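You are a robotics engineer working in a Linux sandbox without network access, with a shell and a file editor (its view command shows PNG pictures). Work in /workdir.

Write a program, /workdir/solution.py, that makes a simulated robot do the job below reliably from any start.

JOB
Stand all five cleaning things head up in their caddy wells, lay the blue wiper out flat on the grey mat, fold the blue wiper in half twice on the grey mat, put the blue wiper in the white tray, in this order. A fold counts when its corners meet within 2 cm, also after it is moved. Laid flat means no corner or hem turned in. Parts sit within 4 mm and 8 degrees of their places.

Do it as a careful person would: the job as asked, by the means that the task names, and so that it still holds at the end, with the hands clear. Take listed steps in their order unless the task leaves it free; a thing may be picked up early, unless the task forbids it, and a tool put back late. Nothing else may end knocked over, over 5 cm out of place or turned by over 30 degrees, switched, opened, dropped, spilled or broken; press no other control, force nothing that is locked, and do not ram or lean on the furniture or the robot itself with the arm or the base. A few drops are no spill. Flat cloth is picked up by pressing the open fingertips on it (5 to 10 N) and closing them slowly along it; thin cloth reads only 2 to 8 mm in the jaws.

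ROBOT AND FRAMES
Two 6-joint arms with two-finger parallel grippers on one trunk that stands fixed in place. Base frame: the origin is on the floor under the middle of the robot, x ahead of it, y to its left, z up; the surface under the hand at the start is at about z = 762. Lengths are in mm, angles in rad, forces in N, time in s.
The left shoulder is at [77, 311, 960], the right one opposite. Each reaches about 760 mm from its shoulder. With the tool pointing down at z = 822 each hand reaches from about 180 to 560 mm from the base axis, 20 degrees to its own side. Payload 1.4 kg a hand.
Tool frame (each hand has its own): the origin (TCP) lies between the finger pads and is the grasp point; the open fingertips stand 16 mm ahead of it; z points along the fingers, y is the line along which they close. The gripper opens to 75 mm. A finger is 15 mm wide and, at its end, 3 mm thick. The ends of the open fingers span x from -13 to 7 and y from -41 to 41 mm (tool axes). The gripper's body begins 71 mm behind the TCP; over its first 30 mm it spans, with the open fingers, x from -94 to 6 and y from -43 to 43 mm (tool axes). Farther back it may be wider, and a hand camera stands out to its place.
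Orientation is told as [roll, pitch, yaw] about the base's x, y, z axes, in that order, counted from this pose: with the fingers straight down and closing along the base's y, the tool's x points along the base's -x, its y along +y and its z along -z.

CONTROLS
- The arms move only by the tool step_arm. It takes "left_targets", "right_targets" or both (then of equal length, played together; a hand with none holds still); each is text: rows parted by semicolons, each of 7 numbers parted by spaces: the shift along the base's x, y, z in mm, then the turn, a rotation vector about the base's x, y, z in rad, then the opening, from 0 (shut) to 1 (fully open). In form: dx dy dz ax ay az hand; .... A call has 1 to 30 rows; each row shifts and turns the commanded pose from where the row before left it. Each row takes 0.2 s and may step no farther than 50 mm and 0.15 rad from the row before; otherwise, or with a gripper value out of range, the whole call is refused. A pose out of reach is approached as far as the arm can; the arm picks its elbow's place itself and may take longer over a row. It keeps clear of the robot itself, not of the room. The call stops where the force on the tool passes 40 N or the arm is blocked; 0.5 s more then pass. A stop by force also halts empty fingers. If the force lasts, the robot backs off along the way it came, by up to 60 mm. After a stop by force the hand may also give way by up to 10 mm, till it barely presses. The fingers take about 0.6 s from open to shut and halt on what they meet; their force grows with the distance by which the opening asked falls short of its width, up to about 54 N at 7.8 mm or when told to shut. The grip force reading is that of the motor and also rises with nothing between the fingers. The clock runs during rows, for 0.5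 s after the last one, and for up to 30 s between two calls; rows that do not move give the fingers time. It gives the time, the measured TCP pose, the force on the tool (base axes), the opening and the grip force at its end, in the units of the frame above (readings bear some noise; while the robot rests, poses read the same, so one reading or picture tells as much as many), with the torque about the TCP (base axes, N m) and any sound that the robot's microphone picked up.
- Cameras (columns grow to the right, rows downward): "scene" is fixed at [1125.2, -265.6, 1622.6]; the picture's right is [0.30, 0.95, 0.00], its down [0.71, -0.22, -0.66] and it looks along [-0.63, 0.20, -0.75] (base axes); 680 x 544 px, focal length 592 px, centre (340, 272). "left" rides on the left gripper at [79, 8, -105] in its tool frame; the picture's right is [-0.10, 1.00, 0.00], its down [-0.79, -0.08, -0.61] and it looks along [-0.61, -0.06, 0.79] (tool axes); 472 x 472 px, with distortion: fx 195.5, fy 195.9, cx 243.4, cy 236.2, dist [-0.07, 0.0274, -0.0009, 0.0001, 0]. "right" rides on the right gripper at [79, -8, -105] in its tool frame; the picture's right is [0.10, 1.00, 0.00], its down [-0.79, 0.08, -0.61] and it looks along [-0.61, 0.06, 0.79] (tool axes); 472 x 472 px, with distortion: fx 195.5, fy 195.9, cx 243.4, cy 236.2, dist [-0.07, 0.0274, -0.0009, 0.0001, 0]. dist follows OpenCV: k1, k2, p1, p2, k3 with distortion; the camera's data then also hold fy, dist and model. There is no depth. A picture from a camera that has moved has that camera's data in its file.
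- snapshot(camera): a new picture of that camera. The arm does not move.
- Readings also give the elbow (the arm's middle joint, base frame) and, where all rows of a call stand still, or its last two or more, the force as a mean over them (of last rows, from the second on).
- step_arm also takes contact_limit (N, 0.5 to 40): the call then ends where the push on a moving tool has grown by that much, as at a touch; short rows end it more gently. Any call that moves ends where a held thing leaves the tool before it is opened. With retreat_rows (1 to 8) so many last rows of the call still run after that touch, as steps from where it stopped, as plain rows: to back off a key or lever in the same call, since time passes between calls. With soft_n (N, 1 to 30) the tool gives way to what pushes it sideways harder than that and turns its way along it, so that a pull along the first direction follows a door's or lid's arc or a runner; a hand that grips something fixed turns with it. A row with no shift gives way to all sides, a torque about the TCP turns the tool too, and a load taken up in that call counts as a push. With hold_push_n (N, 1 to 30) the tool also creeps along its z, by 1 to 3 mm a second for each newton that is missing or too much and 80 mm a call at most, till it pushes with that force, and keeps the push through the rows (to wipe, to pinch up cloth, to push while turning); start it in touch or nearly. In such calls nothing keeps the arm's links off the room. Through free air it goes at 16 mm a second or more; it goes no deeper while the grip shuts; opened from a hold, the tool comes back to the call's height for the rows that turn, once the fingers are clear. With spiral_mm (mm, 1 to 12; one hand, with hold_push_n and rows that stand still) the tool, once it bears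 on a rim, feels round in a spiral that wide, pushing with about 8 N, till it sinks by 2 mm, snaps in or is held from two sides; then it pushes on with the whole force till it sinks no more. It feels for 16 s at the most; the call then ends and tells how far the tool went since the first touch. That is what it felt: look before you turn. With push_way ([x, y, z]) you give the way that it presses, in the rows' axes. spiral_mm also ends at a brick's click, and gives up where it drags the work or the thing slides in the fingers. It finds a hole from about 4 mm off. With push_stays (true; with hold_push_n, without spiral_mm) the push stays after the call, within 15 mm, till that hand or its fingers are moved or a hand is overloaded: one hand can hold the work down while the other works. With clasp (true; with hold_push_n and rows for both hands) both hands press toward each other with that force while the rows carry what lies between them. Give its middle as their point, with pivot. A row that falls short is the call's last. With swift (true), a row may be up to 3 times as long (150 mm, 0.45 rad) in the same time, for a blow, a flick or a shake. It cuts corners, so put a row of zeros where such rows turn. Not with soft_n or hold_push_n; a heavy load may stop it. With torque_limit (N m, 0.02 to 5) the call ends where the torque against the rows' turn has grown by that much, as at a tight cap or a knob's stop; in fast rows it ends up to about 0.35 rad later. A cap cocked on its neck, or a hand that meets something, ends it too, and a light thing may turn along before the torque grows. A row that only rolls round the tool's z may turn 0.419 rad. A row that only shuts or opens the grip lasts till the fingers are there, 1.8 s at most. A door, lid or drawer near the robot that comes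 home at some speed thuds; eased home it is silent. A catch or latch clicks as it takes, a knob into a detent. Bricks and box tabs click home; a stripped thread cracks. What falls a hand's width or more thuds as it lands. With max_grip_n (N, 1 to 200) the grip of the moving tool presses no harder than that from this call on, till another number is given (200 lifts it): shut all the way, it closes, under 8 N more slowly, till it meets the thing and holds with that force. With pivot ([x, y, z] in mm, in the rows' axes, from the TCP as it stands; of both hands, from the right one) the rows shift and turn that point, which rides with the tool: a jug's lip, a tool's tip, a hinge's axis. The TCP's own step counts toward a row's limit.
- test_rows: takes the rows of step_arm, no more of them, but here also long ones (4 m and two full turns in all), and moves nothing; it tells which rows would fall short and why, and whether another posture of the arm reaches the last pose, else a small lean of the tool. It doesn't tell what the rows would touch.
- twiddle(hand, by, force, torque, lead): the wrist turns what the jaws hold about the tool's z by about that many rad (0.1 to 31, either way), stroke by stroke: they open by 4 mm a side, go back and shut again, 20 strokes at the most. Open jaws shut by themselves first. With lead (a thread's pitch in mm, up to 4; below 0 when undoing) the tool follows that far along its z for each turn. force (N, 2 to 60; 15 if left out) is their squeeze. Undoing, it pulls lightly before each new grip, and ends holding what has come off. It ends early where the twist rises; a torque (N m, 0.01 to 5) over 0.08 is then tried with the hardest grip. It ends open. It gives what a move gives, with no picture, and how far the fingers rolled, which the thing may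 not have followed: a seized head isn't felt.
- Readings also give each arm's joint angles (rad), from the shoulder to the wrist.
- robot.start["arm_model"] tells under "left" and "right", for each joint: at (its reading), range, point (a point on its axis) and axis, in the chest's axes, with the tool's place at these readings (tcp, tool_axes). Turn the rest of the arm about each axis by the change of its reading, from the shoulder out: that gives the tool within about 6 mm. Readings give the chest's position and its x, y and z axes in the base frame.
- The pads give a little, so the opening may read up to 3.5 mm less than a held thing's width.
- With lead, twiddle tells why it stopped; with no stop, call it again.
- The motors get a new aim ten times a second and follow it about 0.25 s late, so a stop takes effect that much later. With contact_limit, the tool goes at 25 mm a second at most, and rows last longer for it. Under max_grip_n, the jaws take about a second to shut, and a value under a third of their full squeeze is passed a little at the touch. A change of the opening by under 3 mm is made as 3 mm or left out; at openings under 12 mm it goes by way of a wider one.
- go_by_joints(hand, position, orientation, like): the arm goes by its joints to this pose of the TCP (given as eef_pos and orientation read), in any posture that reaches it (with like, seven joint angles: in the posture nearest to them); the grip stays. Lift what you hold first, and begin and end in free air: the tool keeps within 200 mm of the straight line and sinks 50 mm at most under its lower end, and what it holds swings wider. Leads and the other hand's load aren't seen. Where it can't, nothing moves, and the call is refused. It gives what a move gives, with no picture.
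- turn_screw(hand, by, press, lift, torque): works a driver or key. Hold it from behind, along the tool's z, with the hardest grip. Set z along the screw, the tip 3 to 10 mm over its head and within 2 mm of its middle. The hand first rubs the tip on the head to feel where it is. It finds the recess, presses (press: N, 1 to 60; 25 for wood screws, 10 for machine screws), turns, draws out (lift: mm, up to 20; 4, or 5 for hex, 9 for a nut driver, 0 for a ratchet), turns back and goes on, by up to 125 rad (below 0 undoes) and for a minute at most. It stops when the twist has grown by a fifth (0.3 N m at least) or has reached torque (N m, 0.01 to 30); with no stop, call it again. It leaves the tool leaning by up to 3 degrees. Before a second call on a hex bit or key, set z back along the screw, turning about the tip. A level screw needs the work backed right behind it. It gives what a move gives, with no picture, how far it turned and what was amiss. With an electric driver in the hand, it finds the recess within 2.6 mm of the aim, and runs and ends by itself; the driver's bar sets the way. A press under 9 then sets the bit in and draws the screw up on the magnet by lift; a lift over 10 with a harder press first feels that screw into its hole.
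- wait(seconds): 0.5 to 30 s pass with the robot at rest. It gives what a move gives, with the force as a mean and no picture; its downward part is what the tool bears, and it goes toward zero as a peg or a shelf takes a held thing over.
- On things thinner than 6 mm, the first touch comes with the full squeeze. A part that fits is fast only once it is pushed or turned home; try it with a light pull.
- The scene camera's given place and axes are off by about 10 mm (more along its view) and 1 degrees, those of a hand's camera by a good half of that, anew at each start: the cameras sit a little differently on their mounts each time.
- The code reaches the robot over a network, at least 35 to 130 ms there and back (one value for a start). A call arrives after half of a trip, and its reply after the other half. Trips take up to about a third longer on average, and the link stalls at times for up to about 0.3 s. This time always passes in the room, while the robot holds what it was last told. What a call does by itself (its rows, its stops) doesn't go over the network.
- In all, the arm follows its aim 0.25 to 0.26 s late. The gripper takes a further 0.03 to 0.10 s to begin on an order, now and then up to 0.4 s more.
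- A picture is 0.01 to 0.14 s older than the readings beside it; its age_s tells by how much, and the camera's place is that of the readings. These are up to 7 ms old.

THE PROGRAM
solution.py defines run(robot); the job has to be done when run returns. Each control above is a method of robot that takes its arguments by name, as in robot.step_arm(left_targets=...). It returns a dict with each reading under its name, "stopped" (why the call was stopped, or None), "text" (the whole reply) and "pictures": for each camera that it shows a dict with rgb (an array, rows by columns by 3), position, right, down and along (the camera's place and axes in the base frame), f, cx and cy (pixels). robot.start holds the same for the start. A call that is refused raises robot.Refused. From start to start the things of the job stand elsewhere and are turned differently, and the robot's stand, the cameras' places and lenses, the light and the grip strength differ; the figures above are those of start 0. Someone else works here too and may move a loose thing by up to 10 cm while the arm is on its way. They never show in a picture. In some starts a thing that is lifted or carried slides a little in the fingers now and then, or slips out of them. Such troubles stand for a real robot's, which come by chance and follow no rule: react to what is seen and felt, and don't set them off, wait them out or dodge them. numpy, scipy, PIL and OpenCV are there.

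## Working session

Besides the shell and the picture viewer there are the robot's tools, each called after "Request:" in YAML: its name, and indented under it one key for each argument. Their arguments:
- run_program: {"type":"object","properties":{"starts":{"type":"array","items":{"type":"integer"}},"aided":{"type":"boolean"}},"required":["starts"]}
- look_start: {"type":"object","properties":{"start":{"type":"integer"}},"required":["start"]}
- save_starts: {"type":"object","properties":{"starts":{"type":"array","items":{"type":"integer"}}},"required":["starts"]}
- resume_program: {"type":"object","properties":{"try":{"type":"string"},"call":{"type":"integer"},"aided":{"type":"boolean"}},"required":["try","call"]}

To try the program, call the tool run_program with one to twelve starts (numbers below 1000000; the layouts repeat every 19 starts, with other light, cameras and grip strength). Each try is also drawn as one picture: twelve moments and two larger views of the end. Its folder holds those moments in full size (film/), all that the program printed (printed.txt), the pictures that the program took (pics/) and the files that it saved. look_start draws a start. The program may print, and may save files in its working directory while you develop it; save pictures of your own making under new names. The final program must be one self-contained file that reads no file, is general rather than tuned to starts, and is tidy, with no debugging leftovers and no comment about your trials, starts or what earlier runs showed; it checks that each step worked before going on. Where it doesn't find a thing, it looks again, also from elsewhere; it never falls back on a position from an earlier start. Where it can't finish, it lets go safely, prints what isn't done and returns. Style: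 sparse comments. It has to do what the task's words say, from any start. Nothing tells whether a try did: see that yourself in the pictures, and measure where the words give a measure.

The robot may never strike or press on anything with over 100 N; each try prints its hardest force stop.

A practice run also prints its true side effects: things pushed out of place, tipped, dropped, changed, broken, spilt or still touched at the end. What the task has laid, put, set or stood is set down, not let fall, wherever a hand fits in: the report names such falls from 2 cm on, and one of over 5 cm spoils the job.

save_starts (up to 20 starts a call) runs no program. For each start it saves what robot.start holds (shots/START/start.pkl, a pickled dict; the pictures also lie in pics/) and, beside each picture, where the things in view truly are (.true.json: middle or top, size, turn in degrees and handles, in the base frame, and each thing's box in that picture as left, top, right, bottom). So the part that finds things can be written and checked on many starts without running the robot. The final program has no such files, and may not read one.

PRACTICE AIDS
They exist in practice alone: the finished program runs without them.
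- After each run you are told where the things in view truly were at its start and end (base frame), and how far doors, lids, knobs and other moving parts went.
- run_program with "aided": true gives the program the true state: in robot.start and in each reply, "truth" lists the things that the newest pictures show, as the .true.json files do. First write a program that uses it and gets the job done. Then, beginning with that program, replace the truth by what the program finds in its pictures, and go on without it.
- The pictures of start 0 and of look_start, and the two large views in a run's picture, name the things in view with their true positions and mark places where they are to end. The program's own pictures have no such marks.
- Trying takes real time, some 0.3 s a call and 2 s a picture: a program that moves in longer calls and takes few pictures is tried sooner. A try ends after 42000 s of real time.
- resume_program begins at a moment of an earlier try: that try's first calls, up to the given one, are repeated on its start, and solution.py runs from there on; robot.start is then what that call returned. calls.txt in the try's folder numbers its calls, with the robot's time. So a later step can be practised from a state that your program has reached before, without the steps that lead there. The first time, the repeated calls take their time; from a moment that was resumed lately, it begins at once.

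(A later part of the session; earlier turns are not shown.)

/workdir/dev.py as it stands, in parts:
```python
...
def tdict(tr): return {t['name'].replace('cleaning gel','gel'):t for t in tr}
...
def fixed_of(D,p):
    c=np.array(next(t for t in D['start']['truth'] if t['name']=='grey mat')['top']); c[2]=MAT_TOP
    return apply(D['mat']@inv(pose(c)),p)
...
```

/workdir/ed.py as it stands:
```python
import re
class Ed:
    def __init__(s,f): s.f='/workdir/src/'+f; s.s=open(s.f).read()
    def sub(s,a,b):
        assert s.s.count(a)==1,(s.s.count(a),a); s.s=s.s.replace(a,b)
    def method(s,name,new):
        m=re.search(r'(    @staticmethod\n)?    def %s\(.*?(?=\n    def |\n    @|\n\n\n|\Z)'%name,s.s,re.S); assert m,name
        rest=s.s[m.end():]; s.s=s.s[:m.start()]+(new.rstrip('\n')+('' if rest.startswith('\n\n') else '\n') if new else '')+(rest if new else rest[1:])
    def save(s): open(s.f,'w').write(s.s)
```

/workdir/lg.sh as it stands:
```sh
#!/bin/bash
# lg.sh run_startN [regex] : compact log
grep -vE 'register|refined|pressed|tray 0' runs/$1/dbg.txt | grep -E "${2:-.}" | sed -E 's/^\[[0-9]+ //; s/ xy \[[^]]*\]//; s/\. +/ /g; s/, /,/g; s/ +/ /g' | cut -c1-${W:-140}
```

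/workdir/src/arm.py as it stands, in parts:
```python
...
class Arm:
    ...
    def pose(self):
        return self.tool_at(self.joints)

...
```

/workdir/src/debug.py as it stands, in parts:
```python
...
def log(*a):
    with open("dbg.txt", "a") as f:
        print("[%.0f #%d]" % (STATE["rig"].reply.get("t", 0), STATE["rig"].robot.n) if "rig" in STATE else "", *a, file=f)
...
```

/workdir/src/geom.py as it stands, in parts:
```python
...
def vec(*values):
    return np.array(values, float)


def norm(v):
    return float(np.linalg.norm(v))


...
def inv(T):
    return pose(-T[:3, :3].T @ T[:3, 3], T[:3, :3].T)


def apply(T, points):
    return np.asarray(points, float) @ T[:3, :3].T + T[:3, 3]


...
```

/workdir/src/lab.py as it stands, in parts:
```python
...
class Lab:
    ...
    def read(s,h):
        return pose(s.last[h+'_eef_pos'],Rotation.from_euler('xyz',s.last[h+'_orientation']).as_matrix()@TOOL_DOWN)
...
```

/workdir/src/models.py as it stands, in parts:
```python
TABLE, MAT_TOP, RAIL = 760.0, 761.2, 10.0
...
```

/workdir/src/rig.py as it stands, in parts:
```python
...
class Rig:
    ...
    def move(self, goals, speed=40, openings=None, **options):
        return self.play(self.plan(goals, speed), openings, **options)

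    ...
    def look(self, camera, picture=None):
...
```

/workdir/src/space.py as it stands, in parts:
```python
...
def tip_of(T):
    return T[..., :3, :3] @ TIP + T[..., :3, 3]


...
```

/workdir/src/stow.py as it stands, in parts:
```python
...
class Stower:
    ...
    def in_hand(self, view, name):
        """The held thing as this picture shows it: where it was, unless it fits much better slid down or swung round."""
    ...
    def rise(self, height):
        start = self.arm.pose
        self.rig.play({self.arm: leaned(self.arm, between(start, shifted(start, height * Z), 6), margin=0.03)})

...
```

```bash
cd /workdir && cat src/stow.py
```

```text
def upright_of(T):
    """The pose of a round thing with its spin taken out."""
    axis = T[:3, 2]
    across = unit(np.cross(Y, axis) if axis[2] > 0.7 else np.cross(Z, axis))
    return pose(T[:3, 3], np.c_[across, np.cross(axis, across), axis])


class Stower:
    """Finds the cleaning things and stands them in their wells with the left hand."""

    LOOKS = ((330, 480, 990, -0.9, 0.1), (300, 300, 1000, 0, 0), (330, 150, 990, 0.9, 0.1), (490, 360, 970, 0.2, 0.4))
    MORE_LOOKS = ((420, 560, 960, 0.3, 0.3), (590, 300, 950, 0, 0.7), (480, 80, 960, 0.3, 0.4), (300, 60, 980, -0.6, 0.1))

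    def __init__(self, rig):
        self.rig, self.arm, self.solids = rig, rig.left, rig.solids
        self.held = self.taken = None

    def others(self, name):
        return [body for other, body in self.solids.items() if other not in (name, "rest", "tray")]

    def locate_caddy(self, views, *more):
        """Finds the caddy, or corrects its pose and that of the things in it."""
        old, others = self.solids.get("caddy"), self.others("caddy") + list(more)
        body = old and refitted(views, old, others, 0.6)
        if not old or body.share < 0.6:
            left = FIELD[..., 1] > self.rig.mat.pose[1, 3] - 100
            boxes = likely_boxes(views, "slate", CADDY_HALF, TABLE + CADDY_TOP, np.arange(36) * np.pi / 36, left)
            boxes = [T for box in boxes for T in spun(box, FLIPS) if not old or T[:3, 0] @ old.pose[:3, 0] > 0]
            body = fitted(views, CADDY, boxes + [body.pose] if old else boxes, others, (10, 7, 4, 2, 2))
        compare(self.rig, "caddy", "caddy", body, body and old and (body.pose - old.pose)[:3, 3])  #DBG
        if not body or body.share < 0.4 or body.found < 30:
            return False
        for name in filter(self.seated, SHAPES):
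            self.solids[name].pose = body.pose @ inv(old.pose) @ self.solids[name].pose
        self.solids["caddy"] = body
        return True

    def locate(self, views, name):
        """Looks for a thing where it was last seen, and else all over these pictures."""
        shape, others, old = SHAPES[name], self.others(name), self.solids.pop(name, None)
        known = refitted(views, old or Body(shape, seat(self.solids["caddy"], name)), others, 0.4)
        bodies = [known] * int(known.share > 0.22 and known.support > 0.22)
        stowed = bodies and norm(known.pose[:3, 3] - seat(self.solids["caddy"], name)[:3, 3]) < 6
        if min(known.share, known.support) < (0.3 if stowed else 0.5):
            body = fitted(views, shape, likely_poses(views, name), others)
            bodies += [body] * bool(body and body.share > 0.38 and body.support > 0.35 and body.found > 35)
        compare(self.rig, "locate", name, max(bodies, key=merit) if bodies else known, "" if bodies else "LOST")  #DBG
        if bodies:
            self.note(name, max(bodies, key=merit))
        return bool(bodies)

    def note(self, name, body):
        if body.shape.round:
            body.pose = upright_of(body.pose)
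        self.solids[name] = body
        if name == "board brush" and abs(body.pose[2, 2]) < 0.1 and abs(body.pose[2, 3] - TABLE - RAIL - 5) < 4:
            rest = pose(level(apply(body.pose, 56 * Z)) + TABLE * Z, rot(bearing(np.cross(Z, body.pose[:3, 2])) * Z))
            self.solids.setdefault("rest", Body(REST, rest @ pose(-19 * X)))

    def survey(self):
        rig, arm, views = self.rig, self.arm, []
        STATE["tag"] = "find"  #DBG
        for looks in (self.LOOKS, self.MORE_LOOKS):
            for x, y, z, yaw, lean in looks:
                rig.travel(arm, leaned(arm, tool_pose((x, y, z), yaw, lean, yaw))[0], 1.0)
                views.append(rig.learn(arm) if len(arm.sightings) < 12 else rig.look(arm.side))
            views.append(rig.look("scene"))
            if self.locate_caddy(views) and all([self.locate(views, name) for name in SHAPES]):
                return
        if "caddy" not in self.solids:
            raise Trouble("the caddy isn't in sight")

    def seated(self, name):
        if name not in self.solids:
            return False
        off = inv(seat(self.solids["caddy"], name)) @ self.solids[name].pose
        return norm(off[:2, 3] + 45 * off[:2, 2]) < 5 and abs(off[2, 3]) < 5 and off[2, 2] > 0.98

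    def confirm(self, views, name, surveyed):
        """Corrects a thing's pose by these pictures, which tell little about how far off a standing thing is."""
        body = refitted(views, self.solids[name], self.others(name), 0.5)
        newest = fitted(views[-1:], body.shape, [body.pose], self.others(name), (3, 2))
        if body.share < 0.3 or newest.found < 0.2 * newest.due - 3 or min(body.support, newest.support) < 0.2:
            raise Trouble(f"the {name} isn't where it was seen")
        change, sight = (body.pose - surveyed)[:3, 3], unit(body.pose[:3, 3] - views[-1].eye)
        if surveyed[2, 2] > 0.7 and norm(change) < 12:
            body.pose = shifted(body.pose, (np.clip(change @ sight, -2.5, 2.5) - change @ sight) * sight)
        compare(self.rig, "confirm", name, body, "%.2f %.0f/%.0f" % (newest.support, newest.found, newest.due))  #DBG
        self.note(name, body)

    def descend(self, goal, heights, point=TIP):
        """Comes down in steps, each aimed beyond its goal by what the arm trailed in the one before; gives the last lag."""
        arm = self.arm
        lag = lambda: np.clip(apply(arm.aim, point) - apply(arm.pose, point), -12, 12)
        for height in heights:
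            step = shifted(goal, height * Z)
            if not self.rig.move({arm: shifted(step, lag())}, 5) and norm(apply(arm.pose, point) - apply(step, point)) > 7:
                raise Trouble("the left hand was stopped")
        return lag()

    def take(self, move):
        rig, arm, name, shape = self.rig, self.arm, move.name, SHAPES[move.name]
        goal = lambda: self.solids[name].pose @ move.spin @ move.grasp
        surveyed = self.solids[name].pose
        width, top = width_in(shape, move.grasp), apply(surveyed, shape.length * Z)[2]
        centres, radii = arm.balls(goal())
        near = max(top + 18 - tip_of(goal())[2], 40)
        STATE["tag"] = "hover"  #DBG
        high = TABLE + 140 - (centres[:-12, 2] - radii[:-12]).min()
        rig.travel(arm, leaned(arm, shifted(goal(), max(high, near + 20) * Z))[0], min(1.0, (width + WIDER) / 75))
        views = [rig.look(arm.side)]
        self.confirm(views, name, surveyed)
        rig.move({arm: leaned(arm, shifted(goal(), near * Z), margin=0.03)}, 20)
        views.append(rig.look(arm.side))
        self.confirm(views, name, surveyed)
        if not rig.allows({arm: [goal(), shifted(goal(), 20 * Z)]}, -3, skip=[name, "rest"]):
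            raise Trouble(f"there is no room to take the {name}")
        self.descend(goal(), (near - 12, 14, 5, 0))
        log("at", arm.tip - tip_of(goal()), arm.force)  #DBG
        rig.grip({arm: 0.0}, 3, max_grip_n=SQUEEZE[name])
        log("gap", arm.gap - width, arm.squeeze)  #DBG
        if abs(arm.gap - width + 1.5) > 4.5:
            raise Trouble(f"the fingers missed the {name}")
        # The jaws centre the thing and set it square to them.
        off = twist_between(np.eye(4), inv(arm.pose) @ goal()) * vec(1, 0, 1, 0, 1, 0)
        self.hold(self.solids.pop(name).shape, nudged(np.eye(4), off) @ inv(move.grasp))
        self.taken = arm.pose
        self.rise(70)

    def hold(self, shape, held):
        balls = filling(shape)
        self.held, self.arm.load = held, np.c_[apply(held, balls[:, :3]), balls[:, 3]]

    def check_hold(self, move):
        if self.arm.gap < 3:
            raise Trouble(f"the {move.name} has slipped out of the fingers")

    def in_hand(self, view, name):
        """The held thing as this picture shows it: where it was, unless it fits much better slid down or swung round."""
        arm = self.arm

        def fit(slide, shift, turn, reaches):
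            T, lever = arm.pose @ self.held @ pose(-slide * Z), np.kron(np.eye(2), arm.pose[:3, :3])
            lever[:3, 3:] = np.cross(arm.pose[:3, :3].T, T[:3, 3] - arm.tip).T
            body = Body(SHAPES[name], T, lever @ spread_of((shift, 0.7, shift), (0.7, turn, 0.7)) @ lever.T)
            align([view], [body], reaches, self.others(name))
            return body

        near = fit(0, 1.2, 1.5, (5, 3, 2, 2))
        if near.share > 0.72:
            return near
        far = max((fit(slide, 5, 12, (24, 16, 10, 6, 3, 2)[first:]) for slide in range(0, 50, 9) for first in (0, 3)), key=lambda body: body.found)
        return far if far.share > 0.36 and far.found > 1.25 * near.found + 3 else near

    def sight(self, move):
        """Measures in one picture how the thing sits in the hand and where its well is."""
        view = self.rig.look(self.arm.side)
        thing = self.in_hand(view, move.name)
        compare(self.rig, "sight0", move.name, thing, apply(inv(self.arm.pose), thing.pose[:3, 3]) - self.held[:3, 3], "due %.0f" % thing.due)  #DBG
        if thing.found < 0.15 * thing.due - 3:
            raise Trouble(f"the {move.name} doesn't sit in the hand as it should")
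        self.taken = None
        self.hold(thing.shape, inv(self.arm.pose) @ thing.pose)
        if move.home and not self.locate_caddy([view], thing):
            raise Trouble("the caddy isn't where it was seen")

    def goal(self, move):
        return self.solids["caddy"].pose @ move.place @ inv(self.held)

    def bring(self, move):
        """Brings the thing over its place; gives the move, planned anew if the thing or the caddy has shifted too far."""
        rig, arm = self.rig, self.arm
        # At first there is room for a thing that has slid down on the way.
        for height in (48, 25, 25, 25, 25)[int(norm(level(self.goal(move)[:3, 3] - arm.pose[:3, 3])) < 20):]:
            before = self.goal(move)
            STATE["tag"] = "sight"  #DBG
            rig.travel(arm, leaned(arm, shifted(before, (DEPTH + height) * Z), margin=0.04)[0])
            self.check_hold(move)
            self.sight(move)
            if not rig.allows({arm: [self.goal(move), shifted(self.goal(move), (DEPTH + 15) * Z)]}, -2, skip=["caddy"]):
                move = self.replan(move.name, move.home)
            elif height == 25 and norm(twist_between(before, self.goal(move)) * vec(1, 1, 1, 100, 100, 100)) < 5:
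                return move
        raise Trouble(f"the hand can't bring the {move.name} to its place")

    def replan(self, name, home):
        stands = SHAPES[name].length < 100
        for targets in [None] if home else [free_places(self.rig, name, standing) for standing in (stands, not stands)]:
            move = Ways(self.rig, name, np.eye(4)[None], targets, grasp=inv(self.held)).best()
            if np.isfinite(move.cost):
                return move
        raise Trouble(f"the hand can't bring the {name} to its place")

    def enter(self, move, attempt):
        """Dips one edge of the foot into the well, draws it against the wall and rights the thing, pressing lightly."""
        rig, arm, shape, foot = self.rig, self.arm, SHAPES[move.name], self.held[:3, 3]
        mouth = shifted(self.goal(move) @ self.held, DEPTH * Z + 1.8 * np.sqrt(attempt) * heading(2.4 * attempt))
        radius = norm(shape.sections[0][2])
        angle = 0.8 / np.sqrt(radius)

        def tilted(way, part, ahead, up, force=np.zeros(3)):
            return arm.pushing(nudged(mouth, np.r_[ahead * way + up * Z, part * angle * np.cross(Z, way)]) @ inv(self.held), force, foot)

        def ease(way):
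            path = np.array([tilted(way, 1, -3, 15), tilted(way, 1, 0, -1, 1.5 * way - 2 * Z)])
            space = min(arm.chain.margin(arm.joints_for(path)).min() * 80, rig.clearance({arm: path}, skip=["caddy"]).min(), 6)
            return space - abs(abs(way @ path[0, :3, 1]) - attempt % 3 / 2) + 2 * min(arm.joints_for(path[0])[2], 1)

        way = max((heading(bearing(mouth[:3, 0]) + k * np.pi / 4) for k in range(1, 9, 1 if shape.round else 2)), key=ease)
        while angle > 0.1 and ease(way) < 2:
            angle *= 0.8
        lag = self.descend(tilted(way, 1, -3, radius * angle), (14, 8, 5, 3), foot)
        log("rim", apply(arm.pose, foot) - apply(tilted(way, 1, -3, radius * angle + 3), foot), "way", way, "%.1f ease %.1f angle %.2f" % (way @ arm.pose[:3, 1], ease(way), angle))  #DBG
        stops = [tilted(way, 1, -3, 0, -Z), tilted(way, 1, 0, -1, 1.5 * way - 2 * Z), tilted(way, 0.3, 0, -2, way - 3 * Z), tilted(way, 0, 0, -3, -2.5 * Z)]
        rig.move({arm: [shifted(T, lag) for T in stops]}, 6)
        log("in", apply(arm.pose, foot) - mouth[:3, 3], arm.force)  #DBG
        return apply(arm.pose, foot)[2] < mouth[2, 3] - 6

    def set_down(self, move):
        rig, arm = self.rig, self.arm
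        for attempt in range(9):
            move = self.bring(move)
            goal, foot = self.goal(move), self.held[:3, 3]
            short = lambda: apply(arm.pose, foot)[2] - apply(goal, foot)[2]
            if not move.home:
                self.descend(goal, (DEPTH, 16), foot)
                place = nudged(goal @ self.held, twist_between(arm.pose, arm.aim) * vec(0, 0, 0, 1, 1, 0))
                self.descend(place @ inv(self.held), (8, 3, -1, -3), foot)
                log("stood", np.degrees(twist_between(arm.pose, goal)[3:]))  #DBG
            elif self.enter(move, attempt):
                goal = shifted(goal, level(apply(arm.pose, foot) - apply(goal, foot)) / 2)
                rig.move({arm: [goal, arm.pushing(shifted(goal, -3 * Z), -2 * Z, foot)]}, 6)
                if short() > 3:
                    log("WIGGLE", short())  #DBG
                    rocked = [nudged(goal, np.r_[-3 * Z + 4 * heading(k * np.pi / 2) * (k < 6), 0, 0, 0]) for k in range(7)]
                    rig.move({arm: [arm.pushing(T, -4 * Z, foot) for T in rocked]}, 6)
            log("home", apply(arm.pose, foot) - apply(self.goal(move), foot), arm.force)  #DBG
            self.check_hold(move)
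            if short() < min(12 + 6 * attempt, 23) or not move.home:
                return self.release(move, self.goal(move) @ self.held)
            # A foot that meets the caddy too soon has slid down, or is farther from the camera than it seemed.
            early, sight = short() - DEPTH, foot - arm.mount[:3, 3]
            if early > 7:
                self.hold(SHAPES[move.name], self.held @ pose(-early * Z))
            elif early > 2:
                self.hold(SHAPES[move.name], shifted(self.held, -0.7 * early * sight / (arm.pose[2, :3] @ sight)))
            self.rise(max(25 - early, 25))
        raise Trouble(f"the {move.name} doesn't go into its well")

    def release(self, move, place):
        rig, arm, shape = self.rig, self.arm, SHAPES[move.name]
        rig.move({arm: arm.pose}, 6)
        rig.grip({arm: min(1.0, (max(arm.gap, width_in(shape, move.grasp)) + 8) / 75)}, max_grip_n=200)
        self.note(move.name, Body(shape, place))
        self.held, arm.load = None, np.zeros((0, 4))
        self.rise(max(apply(place, shape.length * Z)[2] + 20 - arm.tip[2], 40))

    def rise(self, height):
        start = self.arm.pose
        self.rig.play({self.arm: leaned(self.arm, between(start, shifted(start, height * Z), 6), margin=0.03)})

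    def let_go(self, move):
        """Sets the thing down on the mat, or where it was taken if its hold is unknown, and draws the hand clear."""
        rig, arm = self.rig, self.arm
        if self.held is not None and arm.gap > 3:
            self.rise(35)
            with suppress(Trouble):
                return self.set_down(self.replan(move.name, False))
        if self.held is not None and arm.gap > 3:
            log("LAST RESORT", why())  #DBG
            low = np.min(apply(arm.pose, arm.load[:, :3])[:, 2] - arm.load[:, 3]) - MAT_TOP
            goals = [shifted(arm.pose, level(T[:3, 3] - arm.tip) - low * Z) for T in free_places(rig, move.name, True)[::24]]
            goals = [goal for goal in goals if rig.allows({arm: [goal, shifted(goal, 60 * Z)]})]
            for goal in goals[:1] if self.taken is None else [self.taken]:
                with suppress(Trouble):
                    rig.travel(arm, shifted(goal, 60 * Z))
                    rig.move({arm: goal}, 5, contact_limit=12)
        if self.held is not None:
            self.release(move, arm.pose @ self.held)
        elif arm.opening < 0.1:
            self.release(move, self.solids[move.name].pose)

    def stow_all(self):
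        """Gives the names of the things that aren't in their wells at the end."""
        failed, idle, unseated = [], 0, lambda: [name for name in SHAPES if not self.seated(name)]
        for left in range(18, -1, -1):
            self.survey()
            checkpoint(self.rig, "found")  #DBG
            if not unseated() or not left or idle == 2:
                break
            idle += 1
            while names := [name for name in unseated() if name in self.solids]:
                move = plan_moves(self.rig, names, failed)[0]
                log("MOVE", move.name, move.home, "cost %.1f lean %.1f h%.0f" % (move.cost, np.arctan2(-move.grasp[2, 0], -move.grasp[2, 2]), tip_of(move.grasp)[2]), 'up %.0f' % move.place[2, 2])  #DBG
                if np.isinf(move.cost):
                    break
                idle = 0
                try:
                    self.take(move)
                    self.set_down(move)
                except Trouble as trouble:
                    log("TROUBLE", trouble, why()); STATE["tag"] = "trouble"; self.rig.look("left"); self.rig.look("scene")  #DBG
                    failed.append(move)
                    self.let_go(move)
                    break
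                checkpoint(self.rig, "stowed")  #DBG
                if not move.home:
                    break
        return unseated()
```

```bash
cd /workdir && grep -E '^\[[0-9]+ #[0-9]+\] (left|right) |mat share' runs/122_start132/dbg.txt | cut -c1-200; W=120 ./lg.sh 122_start132 'MOVE|sight0|caddy cad|\] in |home|TROUBLE' | sed -n '1,75p'
```

```text
[0 #2] mat share 0.87 1
[37 #27] right 8 6 [ 0.2 -0.2 -0.2 -2.4  0.5 -4.1] [11.1 -9.6  0. ] [-0.1 -0.7  1. ] [  8.6  -6.6 -11.9] [ 0.3  0.2 -0.1]
[72 #49] left 7 4 [-0.2 -0.5  1.4 -7.  -1.4  0.9] [-11.   -5.4   6.7] [ 0.1 -0.5  1. ] [-4.5  1.5 -0.7] [0.  0.2 0.1]
#60] caddy cad s0.76 f491 u1.00 [ 2 0.4 -3.3] tilt 0/0 None
#60] MOVE gel bottle True cost 1.0 lean 0.9 h46 up 1
#72] sight0 bot s0.54 f42 u0.00 [-6.1 2.1 4.7] tilt 1/1 [-0.1 -0.6 -0.1] due 78
#72] caddy cad s0.87 f112 u1.00 [-4 2 2.] tilt 1/0 [-5.7 1.7 5.4]
#74] sight0 bot s0.55 f42 u0.00 [-5.2 1.3 1.5] tilt 1/1 [-0 -0.2 0 ] due 77
#74] caddy cad s0.87 f140 u1.00 [-4 2.1 0 ] tilt 1/0 [-0.1 0.2 -2 ]
#79] in [ -4.7 -0.3 -14.3] [-5.1 1.1 0.3]
#80] home [-3 -0.3 -0 ] [ 1.4 -1.6 1.7]
#83] MOVE board brush False cost 5.5 lean 1.1 h56 up 1
#95] sight0 bru s0.81 f57 u0.00 [-4.3 1 0.6] tilt 0/2 [-0.5 -0.3 0.1] due 70
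#97] sight0 bru s0.79 f55 u0.00 [-3.8 1.6 0.5] tilt 0/2 [-0.1 -0 0.3] due 70
#103] home [ 2 -2.4 2.7] [-0.6 0 2.5]
#115] caddy cad s0.91 f548 u1.00 [ 1.1 0.3 -2.5] tilt 0/0 [ 4.9 -1.9 -2.5]
#115] MOVE board brush True cost 0.6 lean 0.9 h56 up 1
#127] sight0 bru s0.30 f16 u0.00 [-1.3 3.7 -1.1] tilt 0/0 [-0.6 0.2 0.1] due 54
#127] caddy cad s0.90 f118 u1.00 [-0.9 3.1 -1.9] tilt 0/0 [-1.9 2.8 0.5]
#129] sight0 bru s0.45 f33 u0.00 [ -5 1 -17.7] tilt 6/0 [19.5 -0.6 1.3] due 73
#129] caddy cad s0.89 f122 u1.00 [-0.9 1.6 -2.6] tilt 0/0 [-0 -1.5 -0.6]
#131] sight0 bru s0.27 f20 u0.00 [ -2.9 1.3 -18 ] tilt 2/5 [-0.1 0 -0.2] due 73
#131] caddy cad s0.91 f121 u1.00 [ 0.1 1.5 -2.1] tilt 0/0 [ 1 -0.2 0.5]
#136] in [ -4.9 5.6 -15.4] [1.6 0.7 2.6]
#138] home [ 6.2 0.9 12.7] [-2 1.5 7.5]
#141] sight0 bru s0.39 f28 u0.00 [ -4.7 1.1 -18 ] tilt 4/6 [ 3.3 0.4 -4.3] due 73
#141] caddy cad s0.89 f112 u1.00 [ 0.1 1.8 -2.5] tilt 0/0 [ 0 0.3 -0.4]
#143] sight0 bru s0.31 f22 u0.00 [ -4.4 1 -18.1] tilt 1/8 [ 0.1 -0.3 -0.1] due 73
#143] caddy cad s0.91 f114 u1.00 [-0.6 1.2 -2 ] tilt 0/0 [-0.7 -0.5 0.5]
#148] in [ -2.2 7.6 -15.9] [1.9 1.2 2.2]
#150] home [ 2.9 3.8 13 ] [-2.5 1.1 7.3]
#153] MOVE flux pen False cost 5.0 lean 1.4 h49 up -0
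#164] TROUBLE the flux pen has slipped out of the fingers l reach 0.12 23/26 j3 beam 129 room 35 swab tube apart 288
#178] caddy cad s0.78 f448 u1.00 [ 0.3 -0 -2.4] tilt 0/0 [ 1.8 -1.3 -0.4]
#187] caddy cad s0.61 f775 u1.00 [ 0.3 -0.7 -2.8] tilt 0/0 [-0 -0.8 -0.4]
#187] MOVE swab tube True cost 0.5 lean 0.6 h44 up 1
#199] sight0 tub s0.77 f56 u0.00 [-3.1 -0.9 -0.5] tilt 1/1 [-1.3 -0.7 -0.9] due 73
#199] caddy cad s0.76 f209 u1.00 [-2.9 -0.8 -0.7] tilt 0/0 [-3.1 -0 2.1]
#201] sight0 tub s0.70 f50 u0.00 [-1.7 -1 -0.3] tilt 0/1 [ 0.2 0.1 -0.1] due 71
#201] caddy cad s0.71 f185 u1.00 [-1.6 -0.3 -0.8] tilt 0/0 [ 1.4 0.5 -0.1]
#206] in [12.2 -1.5 12.4] [ 0.8 -0.6 5.6]
#206] home [12.2 -1.5 42.4] [ 0.8 -0.6 5.6]
#209] sight0 tub s0.77 f56 u0.00 [ 0.7 -4.1 -4.3] tilt 5/0 [-5.1 0.1 -8.5] due 73
#209] caddy cad s0.73 f193 u1.00 [-1.6 -0.8 -1.9] tilt 0/0 [ 0 -0.5 -1.1]
#211] sight0 tub s0.70 f51 u0.00 [ 2.3 -1.2 -2.7] tilt 1/4 [ 0.5 0.1 -0.3] due 73
#211] caddy cad s0.70 f177 u1.00 [-0.6 1.9 -1.2] tilt 0/0 [1 2.6 0.7]
#216] in [ 8.8 -5.7 12.1] [0.4 0.4 6.7]
#216] home [ 7.5 -4.5 42.1] [0.4 0.4 6.7]
#219] sight0 tub s0.80 f58 u0.00 [ 2 -2.1 -3.1] tilt 1/6 [-8 0 -8.9] due 73
#219] caddy cad s0.73 f194 u1.00 [-0.6 0.6 -1.3] tilt 1/0 [ 0 -1.3 -0.1]
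#221] sight0 tub s0.79 f58 u0.00 [ 1.9 -2 -3.2] tilt 1/6 [ 0.1 -0 -0.1] due 73
#221] caddy cad s0.72 f192 u1.00 [-0.8 0.9 -1.8] tilt 1/0 [-0.3 0.3 -0.5]
#226] in [ 7.6 -4.2 12.5] [-0.5 0.1 8.1]
#226] home [ 7.9 -6.8 42.5] [-0.5 0.1 8.1]
#229] sight0 tub s0.79 f60 u0.00 [ 2.1 -3.3 -3.3] tilt 1/7 [-8.3 0 -9.3] due 75
#229] caddy cad s0.72 f194 u1.00 [-0.7 -1.1 -1.8] tilt 1/0 [ 0.1 -2.1 0 ]
#231] sight0 tub s0.78 f57 u0.00 [ 1.3 -2.9 -2.4] tilt 1/6 [ 0.2 0 -0.2] due 74
#231] caddy cad s0.71 f188 u1.00 [-1 -0.1 -1.8] tilt 1/0 [-0.2 1.1 0 ]
#236] in [ 8.4 -0.4 12.9] [-0.2 -0.5 6.7]
#236] home [10.3 2.1 42.9] [-0.2 -0.5 6.7]
#239] sight0 tub s0.80 f60 u0.00 [ 1.9 -3.1 -2.5] tilt 1/7 [-8.4 0 -9.8] due 74
#239] caddy cad s0.72 f199 u1.00 [-0.7 -0.8 -1.3] tilt 1/0 [ 0.3 -0.7 0.5]
#241] sight0 tub s0.77 f57 u0.00 [ 1.6 -3.6 -4 ] tilt 0/10 [1 0.2 1.2] due 75
#241] caddy cad s0.72 f190 u1.00 [-1.2 -0.9 -1.3] tilt 1/0 [-0.5 -0.1 0 ]
#246] in [ 8 -5.3 11.4] [-1.3 1.8 7.3]
#246] home [ 4.5 -5.9 41.4] [-1.3 1.8 7.3]
#249] sight0 tub s0.83 f61 u0.00 [ 4.7 -5.2 -5.5] tilt 2/10 [-9.5 -0.1 -6 ] due 73
#249] caddy cad s0.73 f201 u1.00 [-0.3 -0.3 -2 ] tilt 1/0 [ 0.9 0.6 -0.7]
#251] sight0 tub s0.84 f61 u0.00 [ 3.7 -5.1 -5.8] tilt 1/10 [-0 0 -0.] due 72
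#251] caddy cad s0.71 f189 u1.00 [-1 -0.5 -2.2] tilt 1/0 [-0.7 -0.1 -0.2]
#256] in [ 8.1 -3 11.6] [-0.4 0.6 8.4]
#256] home [11.5 -5.2 41.6] [-0.4 0.6 8.4]
#259] sight0 tub s0.84 f62 u0.00 [ 3.9 -5.2 -5.1] tilt 1/9 [-7.4 -0.1 -9 ] due 74
#259] caddy cad s0.72 f193 u1.00 [-0.2 -0.1 -1.4] tilt 1/0 [0.9 0.4 0.8]
#261] sight0 tub s0.85 f62 u0.00 [ 4.1 -4.4 -5.2] tilt 1/10 [ 0.1 -0 -0.1] due 72
#261] caddy cad s0.70 f188 u1.00 [-0.7 0.2 -1.7] tilt 1/0 [-0.5 0.3 -0.2]
#266] in [ 7.5 -1.8 11.3] [-1.3 0.9 5.1]
#266] home [ 6.3 2.5 41.3] [-1.3 0.9 5.1]
```

```bash
cd /workdir && cat tv.py; grep -E "^#(20[1-7]) " runs/122_start132/trace.txt | cut -c1-220; grep -E "#(19[3-9]|20[0-7])\]" runs/122_start132/dbg.txt | cut -c1-160;  W=120 ./lg.sh 122_start132 'MOVE|\] in |TROUBLE|LAST' | sed -n '18,90p' | sed -E 's/\] \[.*//' | tr '\n' ' '
```

```text
exec(open('dev.py').read())
# tv.py run tags ncols [first last] : hand pictures with fitted outlines
ims=[]; lo,hi=(map(int,sys.argv[4:6]) if len(sys.argv)>5 else (0,9999)); S=float(os.environ.get('S',1.5))
for r in sys.argv[1].split(','):
  if ':' in r: r,a=r.split(':'); lo,hi=map(int,a.split('-'))
  D=load_run('runs/'+r)
  for e in D['log']:
    if (sys.argv[2]=='all' or e['tag'] in sys.argv[2].split(',')) and lo<=e['n']<=hi:
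        v=covered_view(D,e); im=up(np.clip(255*(v.image/255)**.75,0,255).astype(np.uint8),S)
        for n,T in e.get('bodies',{}).items():
            b=Body({**SHAPES,'caddy':CADDY,'tray':TRAY}[n],T); w=apply(T,b.shape.outline(apply(inv(T),v.eye))[0]); px=v.project(w[~hidden(w,v.eye,[b])])
            for p in (px[v.shows(px)]+.5)*S: im[int(p[1]),int(p[0])]=(255,0,0) if n!='caddy' else (255,255,0)
        if e['cam']!='scene': im=im[:int(330*S),int(70*S):int(400*S)][::-1,::-1] if not os.environ.get('FULL') else im[::-1,::-1]
        else: im=cv2.resize(im,None,fx=330/680,fy=330/680,interpolation=cv2.INTER_AREA)
        im=np.ascontiguousarray(im); text(im,f"{r[4:]} #{e['n']} {e['tag']}"); ims.append(im)
save('a',grid(ims,int(sys.argv[3])))
#202 354.2 l n15 d [ -1.7   2.6 -14. ] lag [1.6 0.6 1.8] q [-0.14, -0.14, 0.05, -0.4, -0.13, 0.07] F [ 2.2 -1.6 -0.8]  
#203 355.3 l n2 d [ 2.2  1.9 -5.2] lag [ 1.4  0.5 -2.5] q [-0.14, 0.42, -0.05, -0.46, -0.18, -0.03] F [-1.7  0.2 -0.1]  
#204 356.4 l n2 d [-0.5 -0.  -7.6] lag [ -2.7   3.4 -10. ] q [-0.26, 0.83, 0.45, -0.13, 0.08, -0.04] F [0.4 0.1 1.1]  
#205 357.6 l n3 d [ -4.7   3.2 -10.5] lag [-11.6   6.6 -19.6] q [-0.27, 1.18, 0.84, 1.67, 0.46, -0.25] F [2.2 0.  3.4]  
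#206 362.3 l n20 d [-13.8   2.9 -16.7] lag [-28.5  10.4 -38. ] q [0.22, 2.72, 1.16, 4.59, 1.77, -0.08] F [ 0.8 -0.6  5.6]  
#207 365.1 l n7 d [ 28.1 -10.   63.2] lag [ 0.8 -1.1  3.1] q [0.09, -0.12, -0.4, 0.26, 0.0, 0.05] F [ 0.5  0.1 -0.8]  
[339 #195] at [ 0.1 -0.6  0.5] [1.  1.  0.3]
[341 #196] gap -0.8000000000000007 16.0
[348 #199] sight0 tub s0.77 f56 u0.00 [-3.1 -0.9 -0.5] tilt 1/1 [-1.3 -0.7 -0.9] due 73
[348 #199] caddy cad s0.76 f209 u1.00 [-2.9 -0.8 -0.7] tilt 0/0 [-3.1 -0.   2.1]
[349 #201] sight0 tub s0.70 f50 u0.00 [-1.7 -1.  -0.3] tilt 0/1 [ 0.2  0.1 -0.1] due 71
[349 #201] caddy cad s0.71 f185 u1.00 [-1.6 -0.3 -0.8] tilt 0/0 [ 1.4  0.5 -0.1]
[358 #205] rim [10.5 -3.7 10.9] way [-0.8  0.6  0. ] -0.0 ease 8.0 angle 0.21
[362 #206] in [12.2 -1.5 12.4] [ 0.8 -0.6  5.6]
[362 #206] home [12.2 -1.5 42.4] [ 0.8 -0.6  5.6]
#286] in [ 4.5 -3.9 12.5 #287] TROUBLE the swab tube doesn't go into its well l reach 1.01 1/2 j2 beam 270 room -30 caddy apart 490 #312] MOVE alcohol dispenser True cost 0.3 lean 0.5 h44 up 1 #331] in [-9 -2.5 -1.3 #339] in [-8 -3.1 -0.8 #347] in [-8 -3.6 -0.5 #355] in [ 5.7 -4.3 10  #365] in [-5 -3.7 0.2 #373] in [ 2.6 -2.4 10  #383] in [ 4.7 -1.8 9.4 #393] in [-5.8 -4.3 0.1 #401] in [ 3.8 -3.5 11.1 #402] TROUBLE the alcohol dispenser doesn't go into its well l reach 0.53 1/2 j3 beam 286 room -38 caddy apart 483 #427] MOVE flux pen True cost 0.9 lean 1.0 h56 up 1 #446] in [ 5.3 -2.4 12.3 #454] in [ 2 -1.6 0.6 #464] in [ 4.6 -3.5 10.2 #472] in [ 2.7 -1.2 0.6 #480] in [ 1.2 -1.4 0.1 #488] in [ 4.5 -0.3 1.2 #496] in [ 1.4 -0.6 -0.2 #504] in [ 1 -1.6 -0.7 #512] in [ 1.4 -5.2 -0.3 #513] TROUBLE the flux pen doesn't go into its well l reach 0.81 1/2 j4 beam 330 room -18 caddy apart 501 #538] MOVE swab tube True cost 0.5 lean 0.6 h58 up 1 #557] in [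 6.8 -2.7 11.8 #567] in [ 9.8 -8 8.5 #577] in [11.4 6.1 9  #587] in [2.5 0.2 6.8 #595] in [ 1.8 -5.8 4.1 #603] in [ 3.7 12.6 -7.9 #608] MOVE alcohol dispenser True cost 0.3 lean 0.5 h37 up 1 #610] TROUBLE the alcohol dispenser isn't where it was seen l reach 0.27 7/8 j3 beam 274 room 39 alcohol dispenser apart #621] MOVE board brush False cost 9.1 lean -0.8 h86 up 1 #653] MOVE board brush True cost 0.7 lean 0.9 h56 up 1 #665] TROUBLE the board brush doesn't sit in the hand as it should l reach 0.81 9/10 j2 beam 154 room 20 alcohol dispens #690] MOVE board brush True cost 0.7 lean 0.9 h66 up 1 #709] in [ -0.7 1.9 -12.3 #713] MOVE swab tube True cost 4.5 lean -1.0 h58 up 1 #732] in [ -2.6 0.6 -20.7 #736] MOVE alcohol dispenser True cost 0.3 lean 0.3 h52 up 1 #738] TROUBLE the alcohol dispenser isn't where it was seen l reach 0.32 19/20 j3 beam 212 room 14 swab tube apart 378 #749] MOVE flux pen True cost 2.0 lean 0.8 h76 up 1 #768] in [ -0 0.3 -11.5 #772] MOVE alcohol dispenser True cost 0.7 lean 0.9 h52 up 1 #791] in [-3.4 3.2 -9.5 #846] TROUBLE LATE 
```

```bash
cd /workdir && S=1.2 python3 tv.py 122_start132:119-131,122_start132:201-201,122_start132:288-289,122_start132:326-326 all 4; grep -E "#(11[5-9]|12[0-9]|13[0-9]|14[0-9]|15[0-3]|17[0-9]|18[0-7])\]" runs/122_start132/dbg.txt | grep -E "bru|at |gap|WIG|home" | cut -c1-130
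```

```text
[196 #115] locate bru s0.93 f159 u0.95 [-0.1  0.7 -1.4] tilt 0/0 
[196 #115] MOVE board brush True cost 0.6 lean 0.9 h56 up 1
[204 #117] confirm bru s0.89 f99 u0.90 [0.6 3.6 0.1] tilt 0/0 0.90 98/112
[205 #119] confirm bru s0.80 f194 u0.72 [-0.5  3.8  0.5] tilt 0/0 0.40 92/131
[212 #123] at [ 0.2  1.  -0.2] [0.3 0.2 0.6]
[214 #124] gap 1.1999999999999993 34.8
[218 #127] sight0 bru s0.30 f16 u0.00 [-1.3  3.7 -1.1] tilt 0/0 [-0.6  0.2  0.1] due 54
[220 #129] sight0 bru s0.45 f33 u0.00 [ -5.    1.  -17.7] tilt 6/0 [19.5 -0.6  1.3] due 73
[221 #131] sight0 bru s0.27 f20 u0.00 [ -2.9   1.3 -18. ] tilt 2/5 [-0.1  0.  -0.2] due 73
[235 #137] WIGGLE 13.3144377793094
[237 #138] home [ 6.2  0.9 12.7] [-2.   1.5  7.5]
[240 #141] sight0 bru s0.39 f28 u0.00 [ -4.7   1.1 -18. ] tilt 4/6 [ 3.3  0.4 -4.3] due 73
[242 #143] sight0 bru s0.31 f22 u0.00 [ -4.4   1.  -18.1] tilt 1/8 [ 0.1 -0.3 -0.1] due 73
[256 #149] WIGGLE 13.167271085485936
[258 #150] home [ 2.9  3.8 13. ] [-2.5  1.1  7.3]
[304 #178] locate bru s0.08 f10 u0.27 [68.7 -0.7 25.7] tilt 0/90 LOST
[316 #187] locate bru s0.54 f51 u0.52 [ 18.8 -32.  -30.2] tilt 91/90 
```

View /workdir/v/a.png

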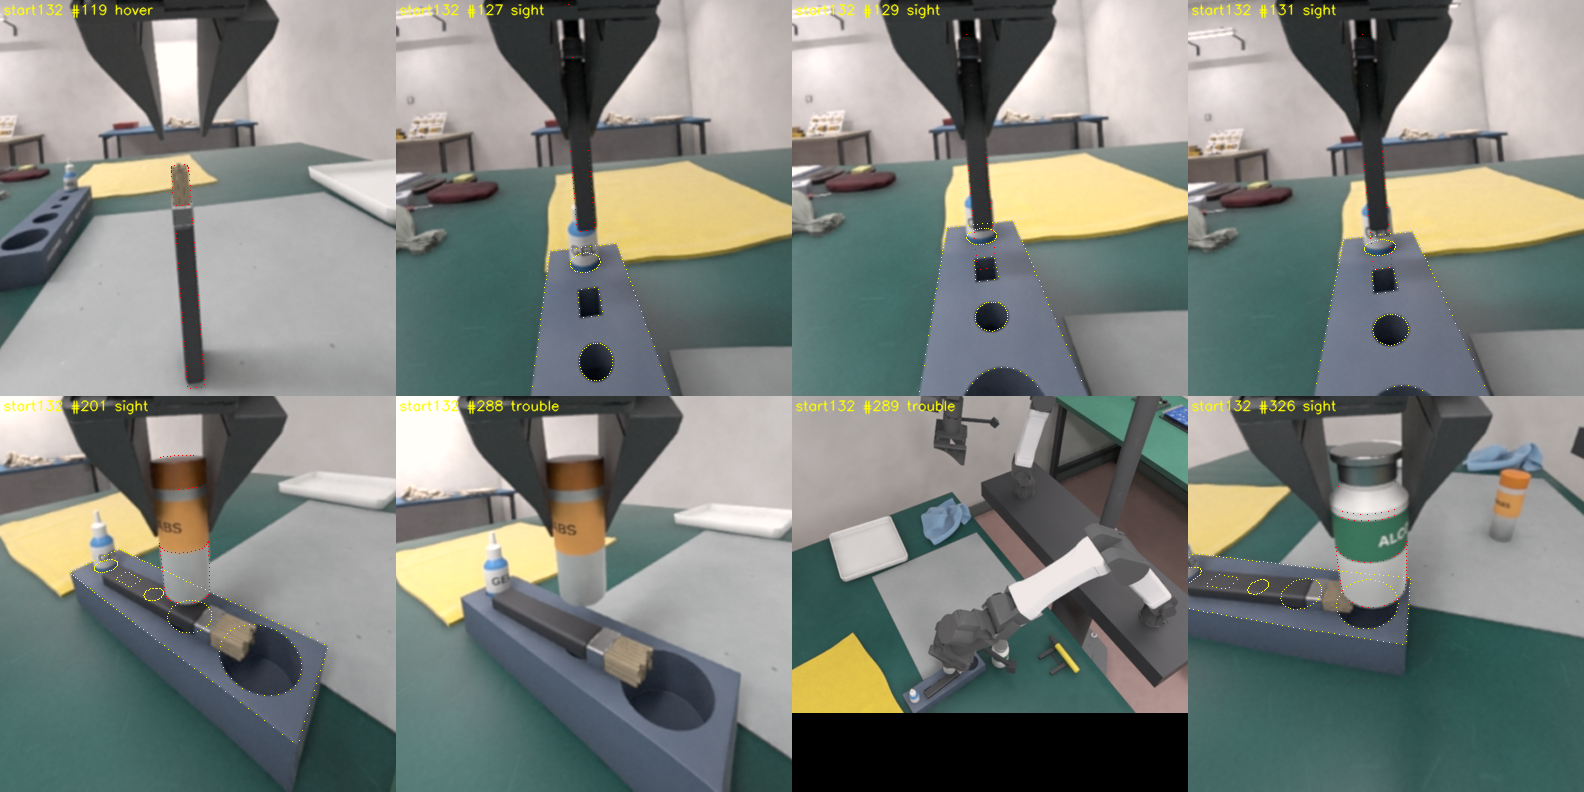

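```bash
cd /workdir && cat > e1.py <<'EOF'
from ed import Ed
e=Ed('stow.py')
e.sub('''    def in_hand(self, view, name):
        """The held thing as this picture shows it: where it was, unless it fits much better slid down or swung round."""''',
'''    def in_hand(self, view, name):
        """Two fits of the held thing: where it was, and where it is if it fits much better slid down or swung round."""''')
e.sub('''            return near
        far =''','''            return near, near
        far =''')
e.sub("        return far if far.share > 0.36","        return near, far if far.share > 0.36")
e.sub('''        view = self.rig.look(self.arm.side)
        thing = self.in_hand(view, move.name)
''','''        view, foot = self.rig.look(self.arm.side), lambda thing: apply(inv(self.arm.pose), thing.pose[:3, 3])
        near, thing = self.in_hand(view, move.name)
        if norm(foot(thing) - foot(near)) > 8:
            # What lies behind the thing can pass for its foot, so a slide has to show from higher up as well.
            slid = foot(thing)
            self.rise(20)
            view = self.rig.look(self.arm.side)
            near, thing = self.in_hand(view, move.name)
            log("NOTE slid", (slid - foot(near)).round(), (foot(thing) - foot(near)).round())  #DBG
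            thing = thing if norm(foot(thing) - slid) < 9 else near
''')
e.save()
EOF
PYTHONPATH=. python3 e1.py; grep -h "sight0" runs/12[12]_*/dbg.txt runs/117_*/dbg.txt | python3 -c "
import sys,re,numpy as np
for l in sys.stdin:
    A=[np.array(x.split(),float) for x in re.findall(r'\[([^\]#]*)\]',l)]
    if np.linalg.norm(A[-1])>8 and len(A)==2: print(l.split('sight0')[1][:14],A[1].round(),'err',A[0].round())
" | grep -v "^ tub s0.[78]. f[56]. .*\[ *-[5-9]\. .*-[6-9]" | head -50; cat t_1.py
```

```text
 bru s0.42 f39 [-15.   4.  40.] err [ 5.  3. 11.]
 bru s0.88 f65 [-20.  -2.  17.] err [-2. -1.  3.]
 pen s0.90 f73 [-5. -0.  9.] err [-3.  7.  2.]
 bru s0.55 f46 [13.  0.  5.] err [  1.   2. -14.]
 bru s0.45 f33 [20. -1.  1.] err [ -5.   1. -18.]
 tub s0.80 f60 [ -8.   0. -10.] err [ 2. -3. -2.]
 tub s0.83 f61 [-10.  -0.  -6.] err [ 5. -5. -6.]
 tub s0.86 f65 [ -5.  -0. -13.] err [ 3. -4. -4.]
 tub s0.76 f38 [ -8.   0. -10.] err [-1. -4. -3.]
 dis s0.70 f45 [-4. -0. -9.] err [-4. -1.  1.]
 dis s0.76 f50 [-5. -0. -9.] err [-3.  0.  1.]
 dis s0.77 f49 [-4. -0. -8.] err [-4. -2.  1.]
 pen s0.91 f53 [-12.   0.  -0.] err [-2. -2. -2.]
 tub s0.64 f52 [-6.  0. -6.] err [ 5. -6. -6.]
 tub s0.82 f65 [-4. -0. -7.] err [ 6. -7. -8.]
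 dis s0.74 f84 [25. -4. 18.] err [-3.  2.  2.]
 bru s0.90 f42 [ 9. -1. -5.] err [6. 1. 2.]
# fold-1 budget: pinch places and offsets (far half minus near half)
exec(open('dev.py').read())
A=[]
for d in sorted(sum([glob.glob('runs/%s_*'%r) for r in sys.argv[1:]],[])):
    if not os.path.exists(d+'/log.pkl'): continue
    D=load_run(d); L=D['log']; own=lambda e:(lambda t: t and fixed_of(D,np.array(t['own_corners'])))(tdict(e['truth'] or []).get('blue wiper'))
    for i,e in enumerate(L):
        if e['tag']=='half' and e['cam']=='scene':
          try:
            h=next(x for x in L[i::-1] if x['tag']=='hover'); l=next(x for x in L[i::-1] if x['tag']=='lifted'); g=next(x for x in L[i::-1] if x['tag']=='hang'); w=next(x for x in L[i::-1] if x['tag']=='down'); c0,c1,c2,c3=own(h),own(e),own(g),own(w)
            o=np.argsort(c0[:,1]); T,B=o[:2],o[2:]; T=T[np.argsort(c0[T,0])]; B=B[np.argsort(c0[B,0])]; R=frame_at(Z,c1[B].mean(0)-c1[T].mean(0))[:3,:3]
            p=[2*(c0[P].mean(0)-tip_of(l['tools'][s]))@unit(c0[P[1]]-c0[P[0]]) for P,s in ((T,'right'),(B,'left'))]
            row=np.r_[p,[(c2[P[0]]-c2[P[1]])[2] for P in (T,B)],[((c3[P[1]]-c3[P[0]])@R)[0] for P in (T,B)],*[((c1[P[1]]-c1[P[0]])@R)[:2] for P in (T,B)],norm(c1[B[0]]-c1[T[0]]),norm(c1[B[1]]-c1[T[1]])]; A.append(row)
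            print(d[14:],e['n'],'pinch %3.0f %3.0f hang %3.0f %3.0f down %3.0f %3.0f T(%3.0f,%3.0f) B(%3.0f,%3.0f) len %.0f %.0f'%tuple(row))
          except Exception as x: print(d,e['n'],'?')
print(np.median(A,0), np.std(A,0))
```

```bash
cd /workdir && cat > t_12.py <<'EOF'
# corners in the fold-1 hang: offset from the hand above (x ahead, y outward, z)
exec(open('dev.py').read())
A=[]
for d in sorted(sum([glob.glob('runs/%s_*'%r) for r in sys.argv[1:]],[])):
    if not os.path.exists(d+'/log.pkl'): continue
    D=pickle.load(open(d+'/log.pkl','rb')); L=D['log']; own=lambda e:(lambda t: t and fixed_of(D,np.array(t['own_corners'])))(tdict(e['truth'] or []).get('blue wiper')); k=0
    for i,e in enumerate(L):
        if e['tag']=='half' and e['cam']=='scene':
          k+=1
          try:
            h=next(x for x in L[i::-1] if x['tag']=='hover'); g=next(x for x in L[i::-1] if x['tag']=='hang'); c0,c1,c2=own(h),own(e),own(g)
            o=np.argsort(c0[:,1]); T,B=o[:2],o[2:]; T=T[np.argsort(c0[T,0])]; B=B[np.argsort(c0[B,0])]; s=''; row=[]
            for P,a,sg in ((T,'right',-1),(B,'left',1)):
                r=(c2[P]-tip_of(g['tools'][a]))*vec(1,sg,1); row+=[c0[P[0],2]-MAT_TOP,*r.ravel(),norm(c1[P[0]]-c1[P[1]])]
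            A.append(row)
            if max(row[7],row[15])>13 or max(row[0],row[8])>7: print('%3s c%d'%(d[14:],k),(' z%2.0f near(%3.0f %3.0f %4.0f) far(%3.0f %3.0f %4.0f) -> %2.0f |'*2)%tuple(row))
          except Exception as x: print(d,e['n'],'?')
print(len(A)); print(np.median(A,0).round()); print(np.std(A,0).round())
EOF
python3 t_12.py 117 121 122
```

```text
 78 c1  z13 near(-23   4 -123) far(  8  16 -132) ->  7 | z 2 near(-19  10 -129) far( 18   1 -126) -> 11 |
 81 c1  z 2 near(-25  -1 -132) far(  0   0 -135) -> 11 | z 2 near(  7  15 -119) far( 19 -17 -112) -> 41 |
 82 c2  z 9 near(-23   2 -122) far( -2  10 -134) ->  6 | z 2 near(-11  -3 -129) far( 22   4 -126) ->  5 |
 84 c2  z 2 near( -1  23 -130) far( 22   8 -132) ->  6 | z 2 near(  9   4 -122) far( 13  14 -130) -> 19 |
 89 c1  z 2 near( -5  -0 -123) far(  4   2 -135) -> 17 | z 2 near(  0  -6 -129) far( 25 -16 -127) ->  9 |
101 c1  z 2 near( -2   6 -122) far(  2   5 -135) -> 24 | z 2 near(  2   1 -131) far( 11  -5 -131) ->  4 |
101 c2  z 9 near(-21  10 -123) far(  2  15 -134) ->  8 | z 2 near(-15  -0 -130) far( 27   2 -127) ->  4 |
101 c3  z11 near(-18   3 -127) far(-10  11 -132) ->  9 | z 2 near( -1   2 -129) far( 24   1 -127) ->  5 |
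103 c1  z 2 near(-17   6 -135) far(  7   3 -130) -> 16 | z 4 near( -3   7 -128) far( 17  15 -125) ->  4 |
103 c2  z 2 near(-14  13 -132) far( 15   2 -130) -> 16 | z 4 near( -5   1 -128) far( -7   7 -132) ->  7 |
105 c1  z13 near(-18  12 -132) far( 12   7 -130) ->  6 | z 2 near( -7  -2 -132) far(  7  11 -132) -> 11 |
111 c1  z 2 near( 11   7 -131) far(  9  -3 -132) -> 26 | z 4 near( -4  -3 -149) far( 14  15 -118) -> 36 |
 97 c3  z 3 near(-27   6 -133) far( -2   1 -134) ->  5 | z10 near( -9  -3 -130) far( 10  12 -130) -> 10 |
100 c1  z 2 near( -4  11 -131) far( 11   8 -130) ->  4 | z20 near(-25 -14 -129) far(  2   4 -134) -> 42 |
100 c2  z 2 near( -4  13 -131) far( 20  10 -128) ->  3 | z18 near(-11   8 -127) far( 16   9 -132) ->  8 |
115 c1  z13 near(-27   2 -126) far(  5   5 -133) ->  9 | z 2 near( -7   1 -134) far( -4   4 -132) ->  4 |
115 c2  z 2 near(  2  -5 -129) far( -9  14 -130) -> 17 | z 2 near( -3   3 -118) far(  3 -16 -149) -> 39 |
118 c2  z 2 near(  3  13 -124) far(  1  -2 -133) -> 24 | z 2 near(  1 -13 -147) far( 22  -1 -110) -> 81 |
123 c1  z 2 near(-13   2 -127) far(  3  10 -134) -> 53 | z 2 near( -6   1 -132) far( 12  -6 -130) ->  2 |
123 c2  z15 near(-31  12 -118) far(-22  14 -124) ->  9 | z 2 near(-17  -1 -129) far(  3  -3 -128) ->  4 |
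127 c2  z19 near(-13   8 -125) far(  7   9 -132) ->  9 | z12 near(-19  -6 -119) far(  4   5 -128) -> 23 |
127 c3  z 2 near( 14   5 -125) far(  3   0 -122) -> 18 | z 2 near(-13   2 -125) far( -1   1 -132) ->  6 |
129 c3  z 2 near( -4   7 -130) far(  5  -0 -136) -> 16 | z 2 near( -4   2 -132) far( 31  -1 -101) -> 38 |
131 c2  z 5 near(-17  14 -129) far(  9   8 -130) ->  3 | z11 near(-24  -7 -125) far( -7  -4 -132) -> 23 |
131 c3  z 6 near(-26   1 -131) far(  8  -8 -134) ->  9 | z12 near(-20 -13 -124) far( -5  -6 -131) -> 25 |
68
[   2.  -15.    7. -128.    4.    7. -133.    8.    2.   -9.    0. -129.    7.    2. -129.    5.]
[ 4. 10.  6.  3.  8.  5.  3.  7.  4.  9.  6.  5. 10.  8.  6. 13.]
```

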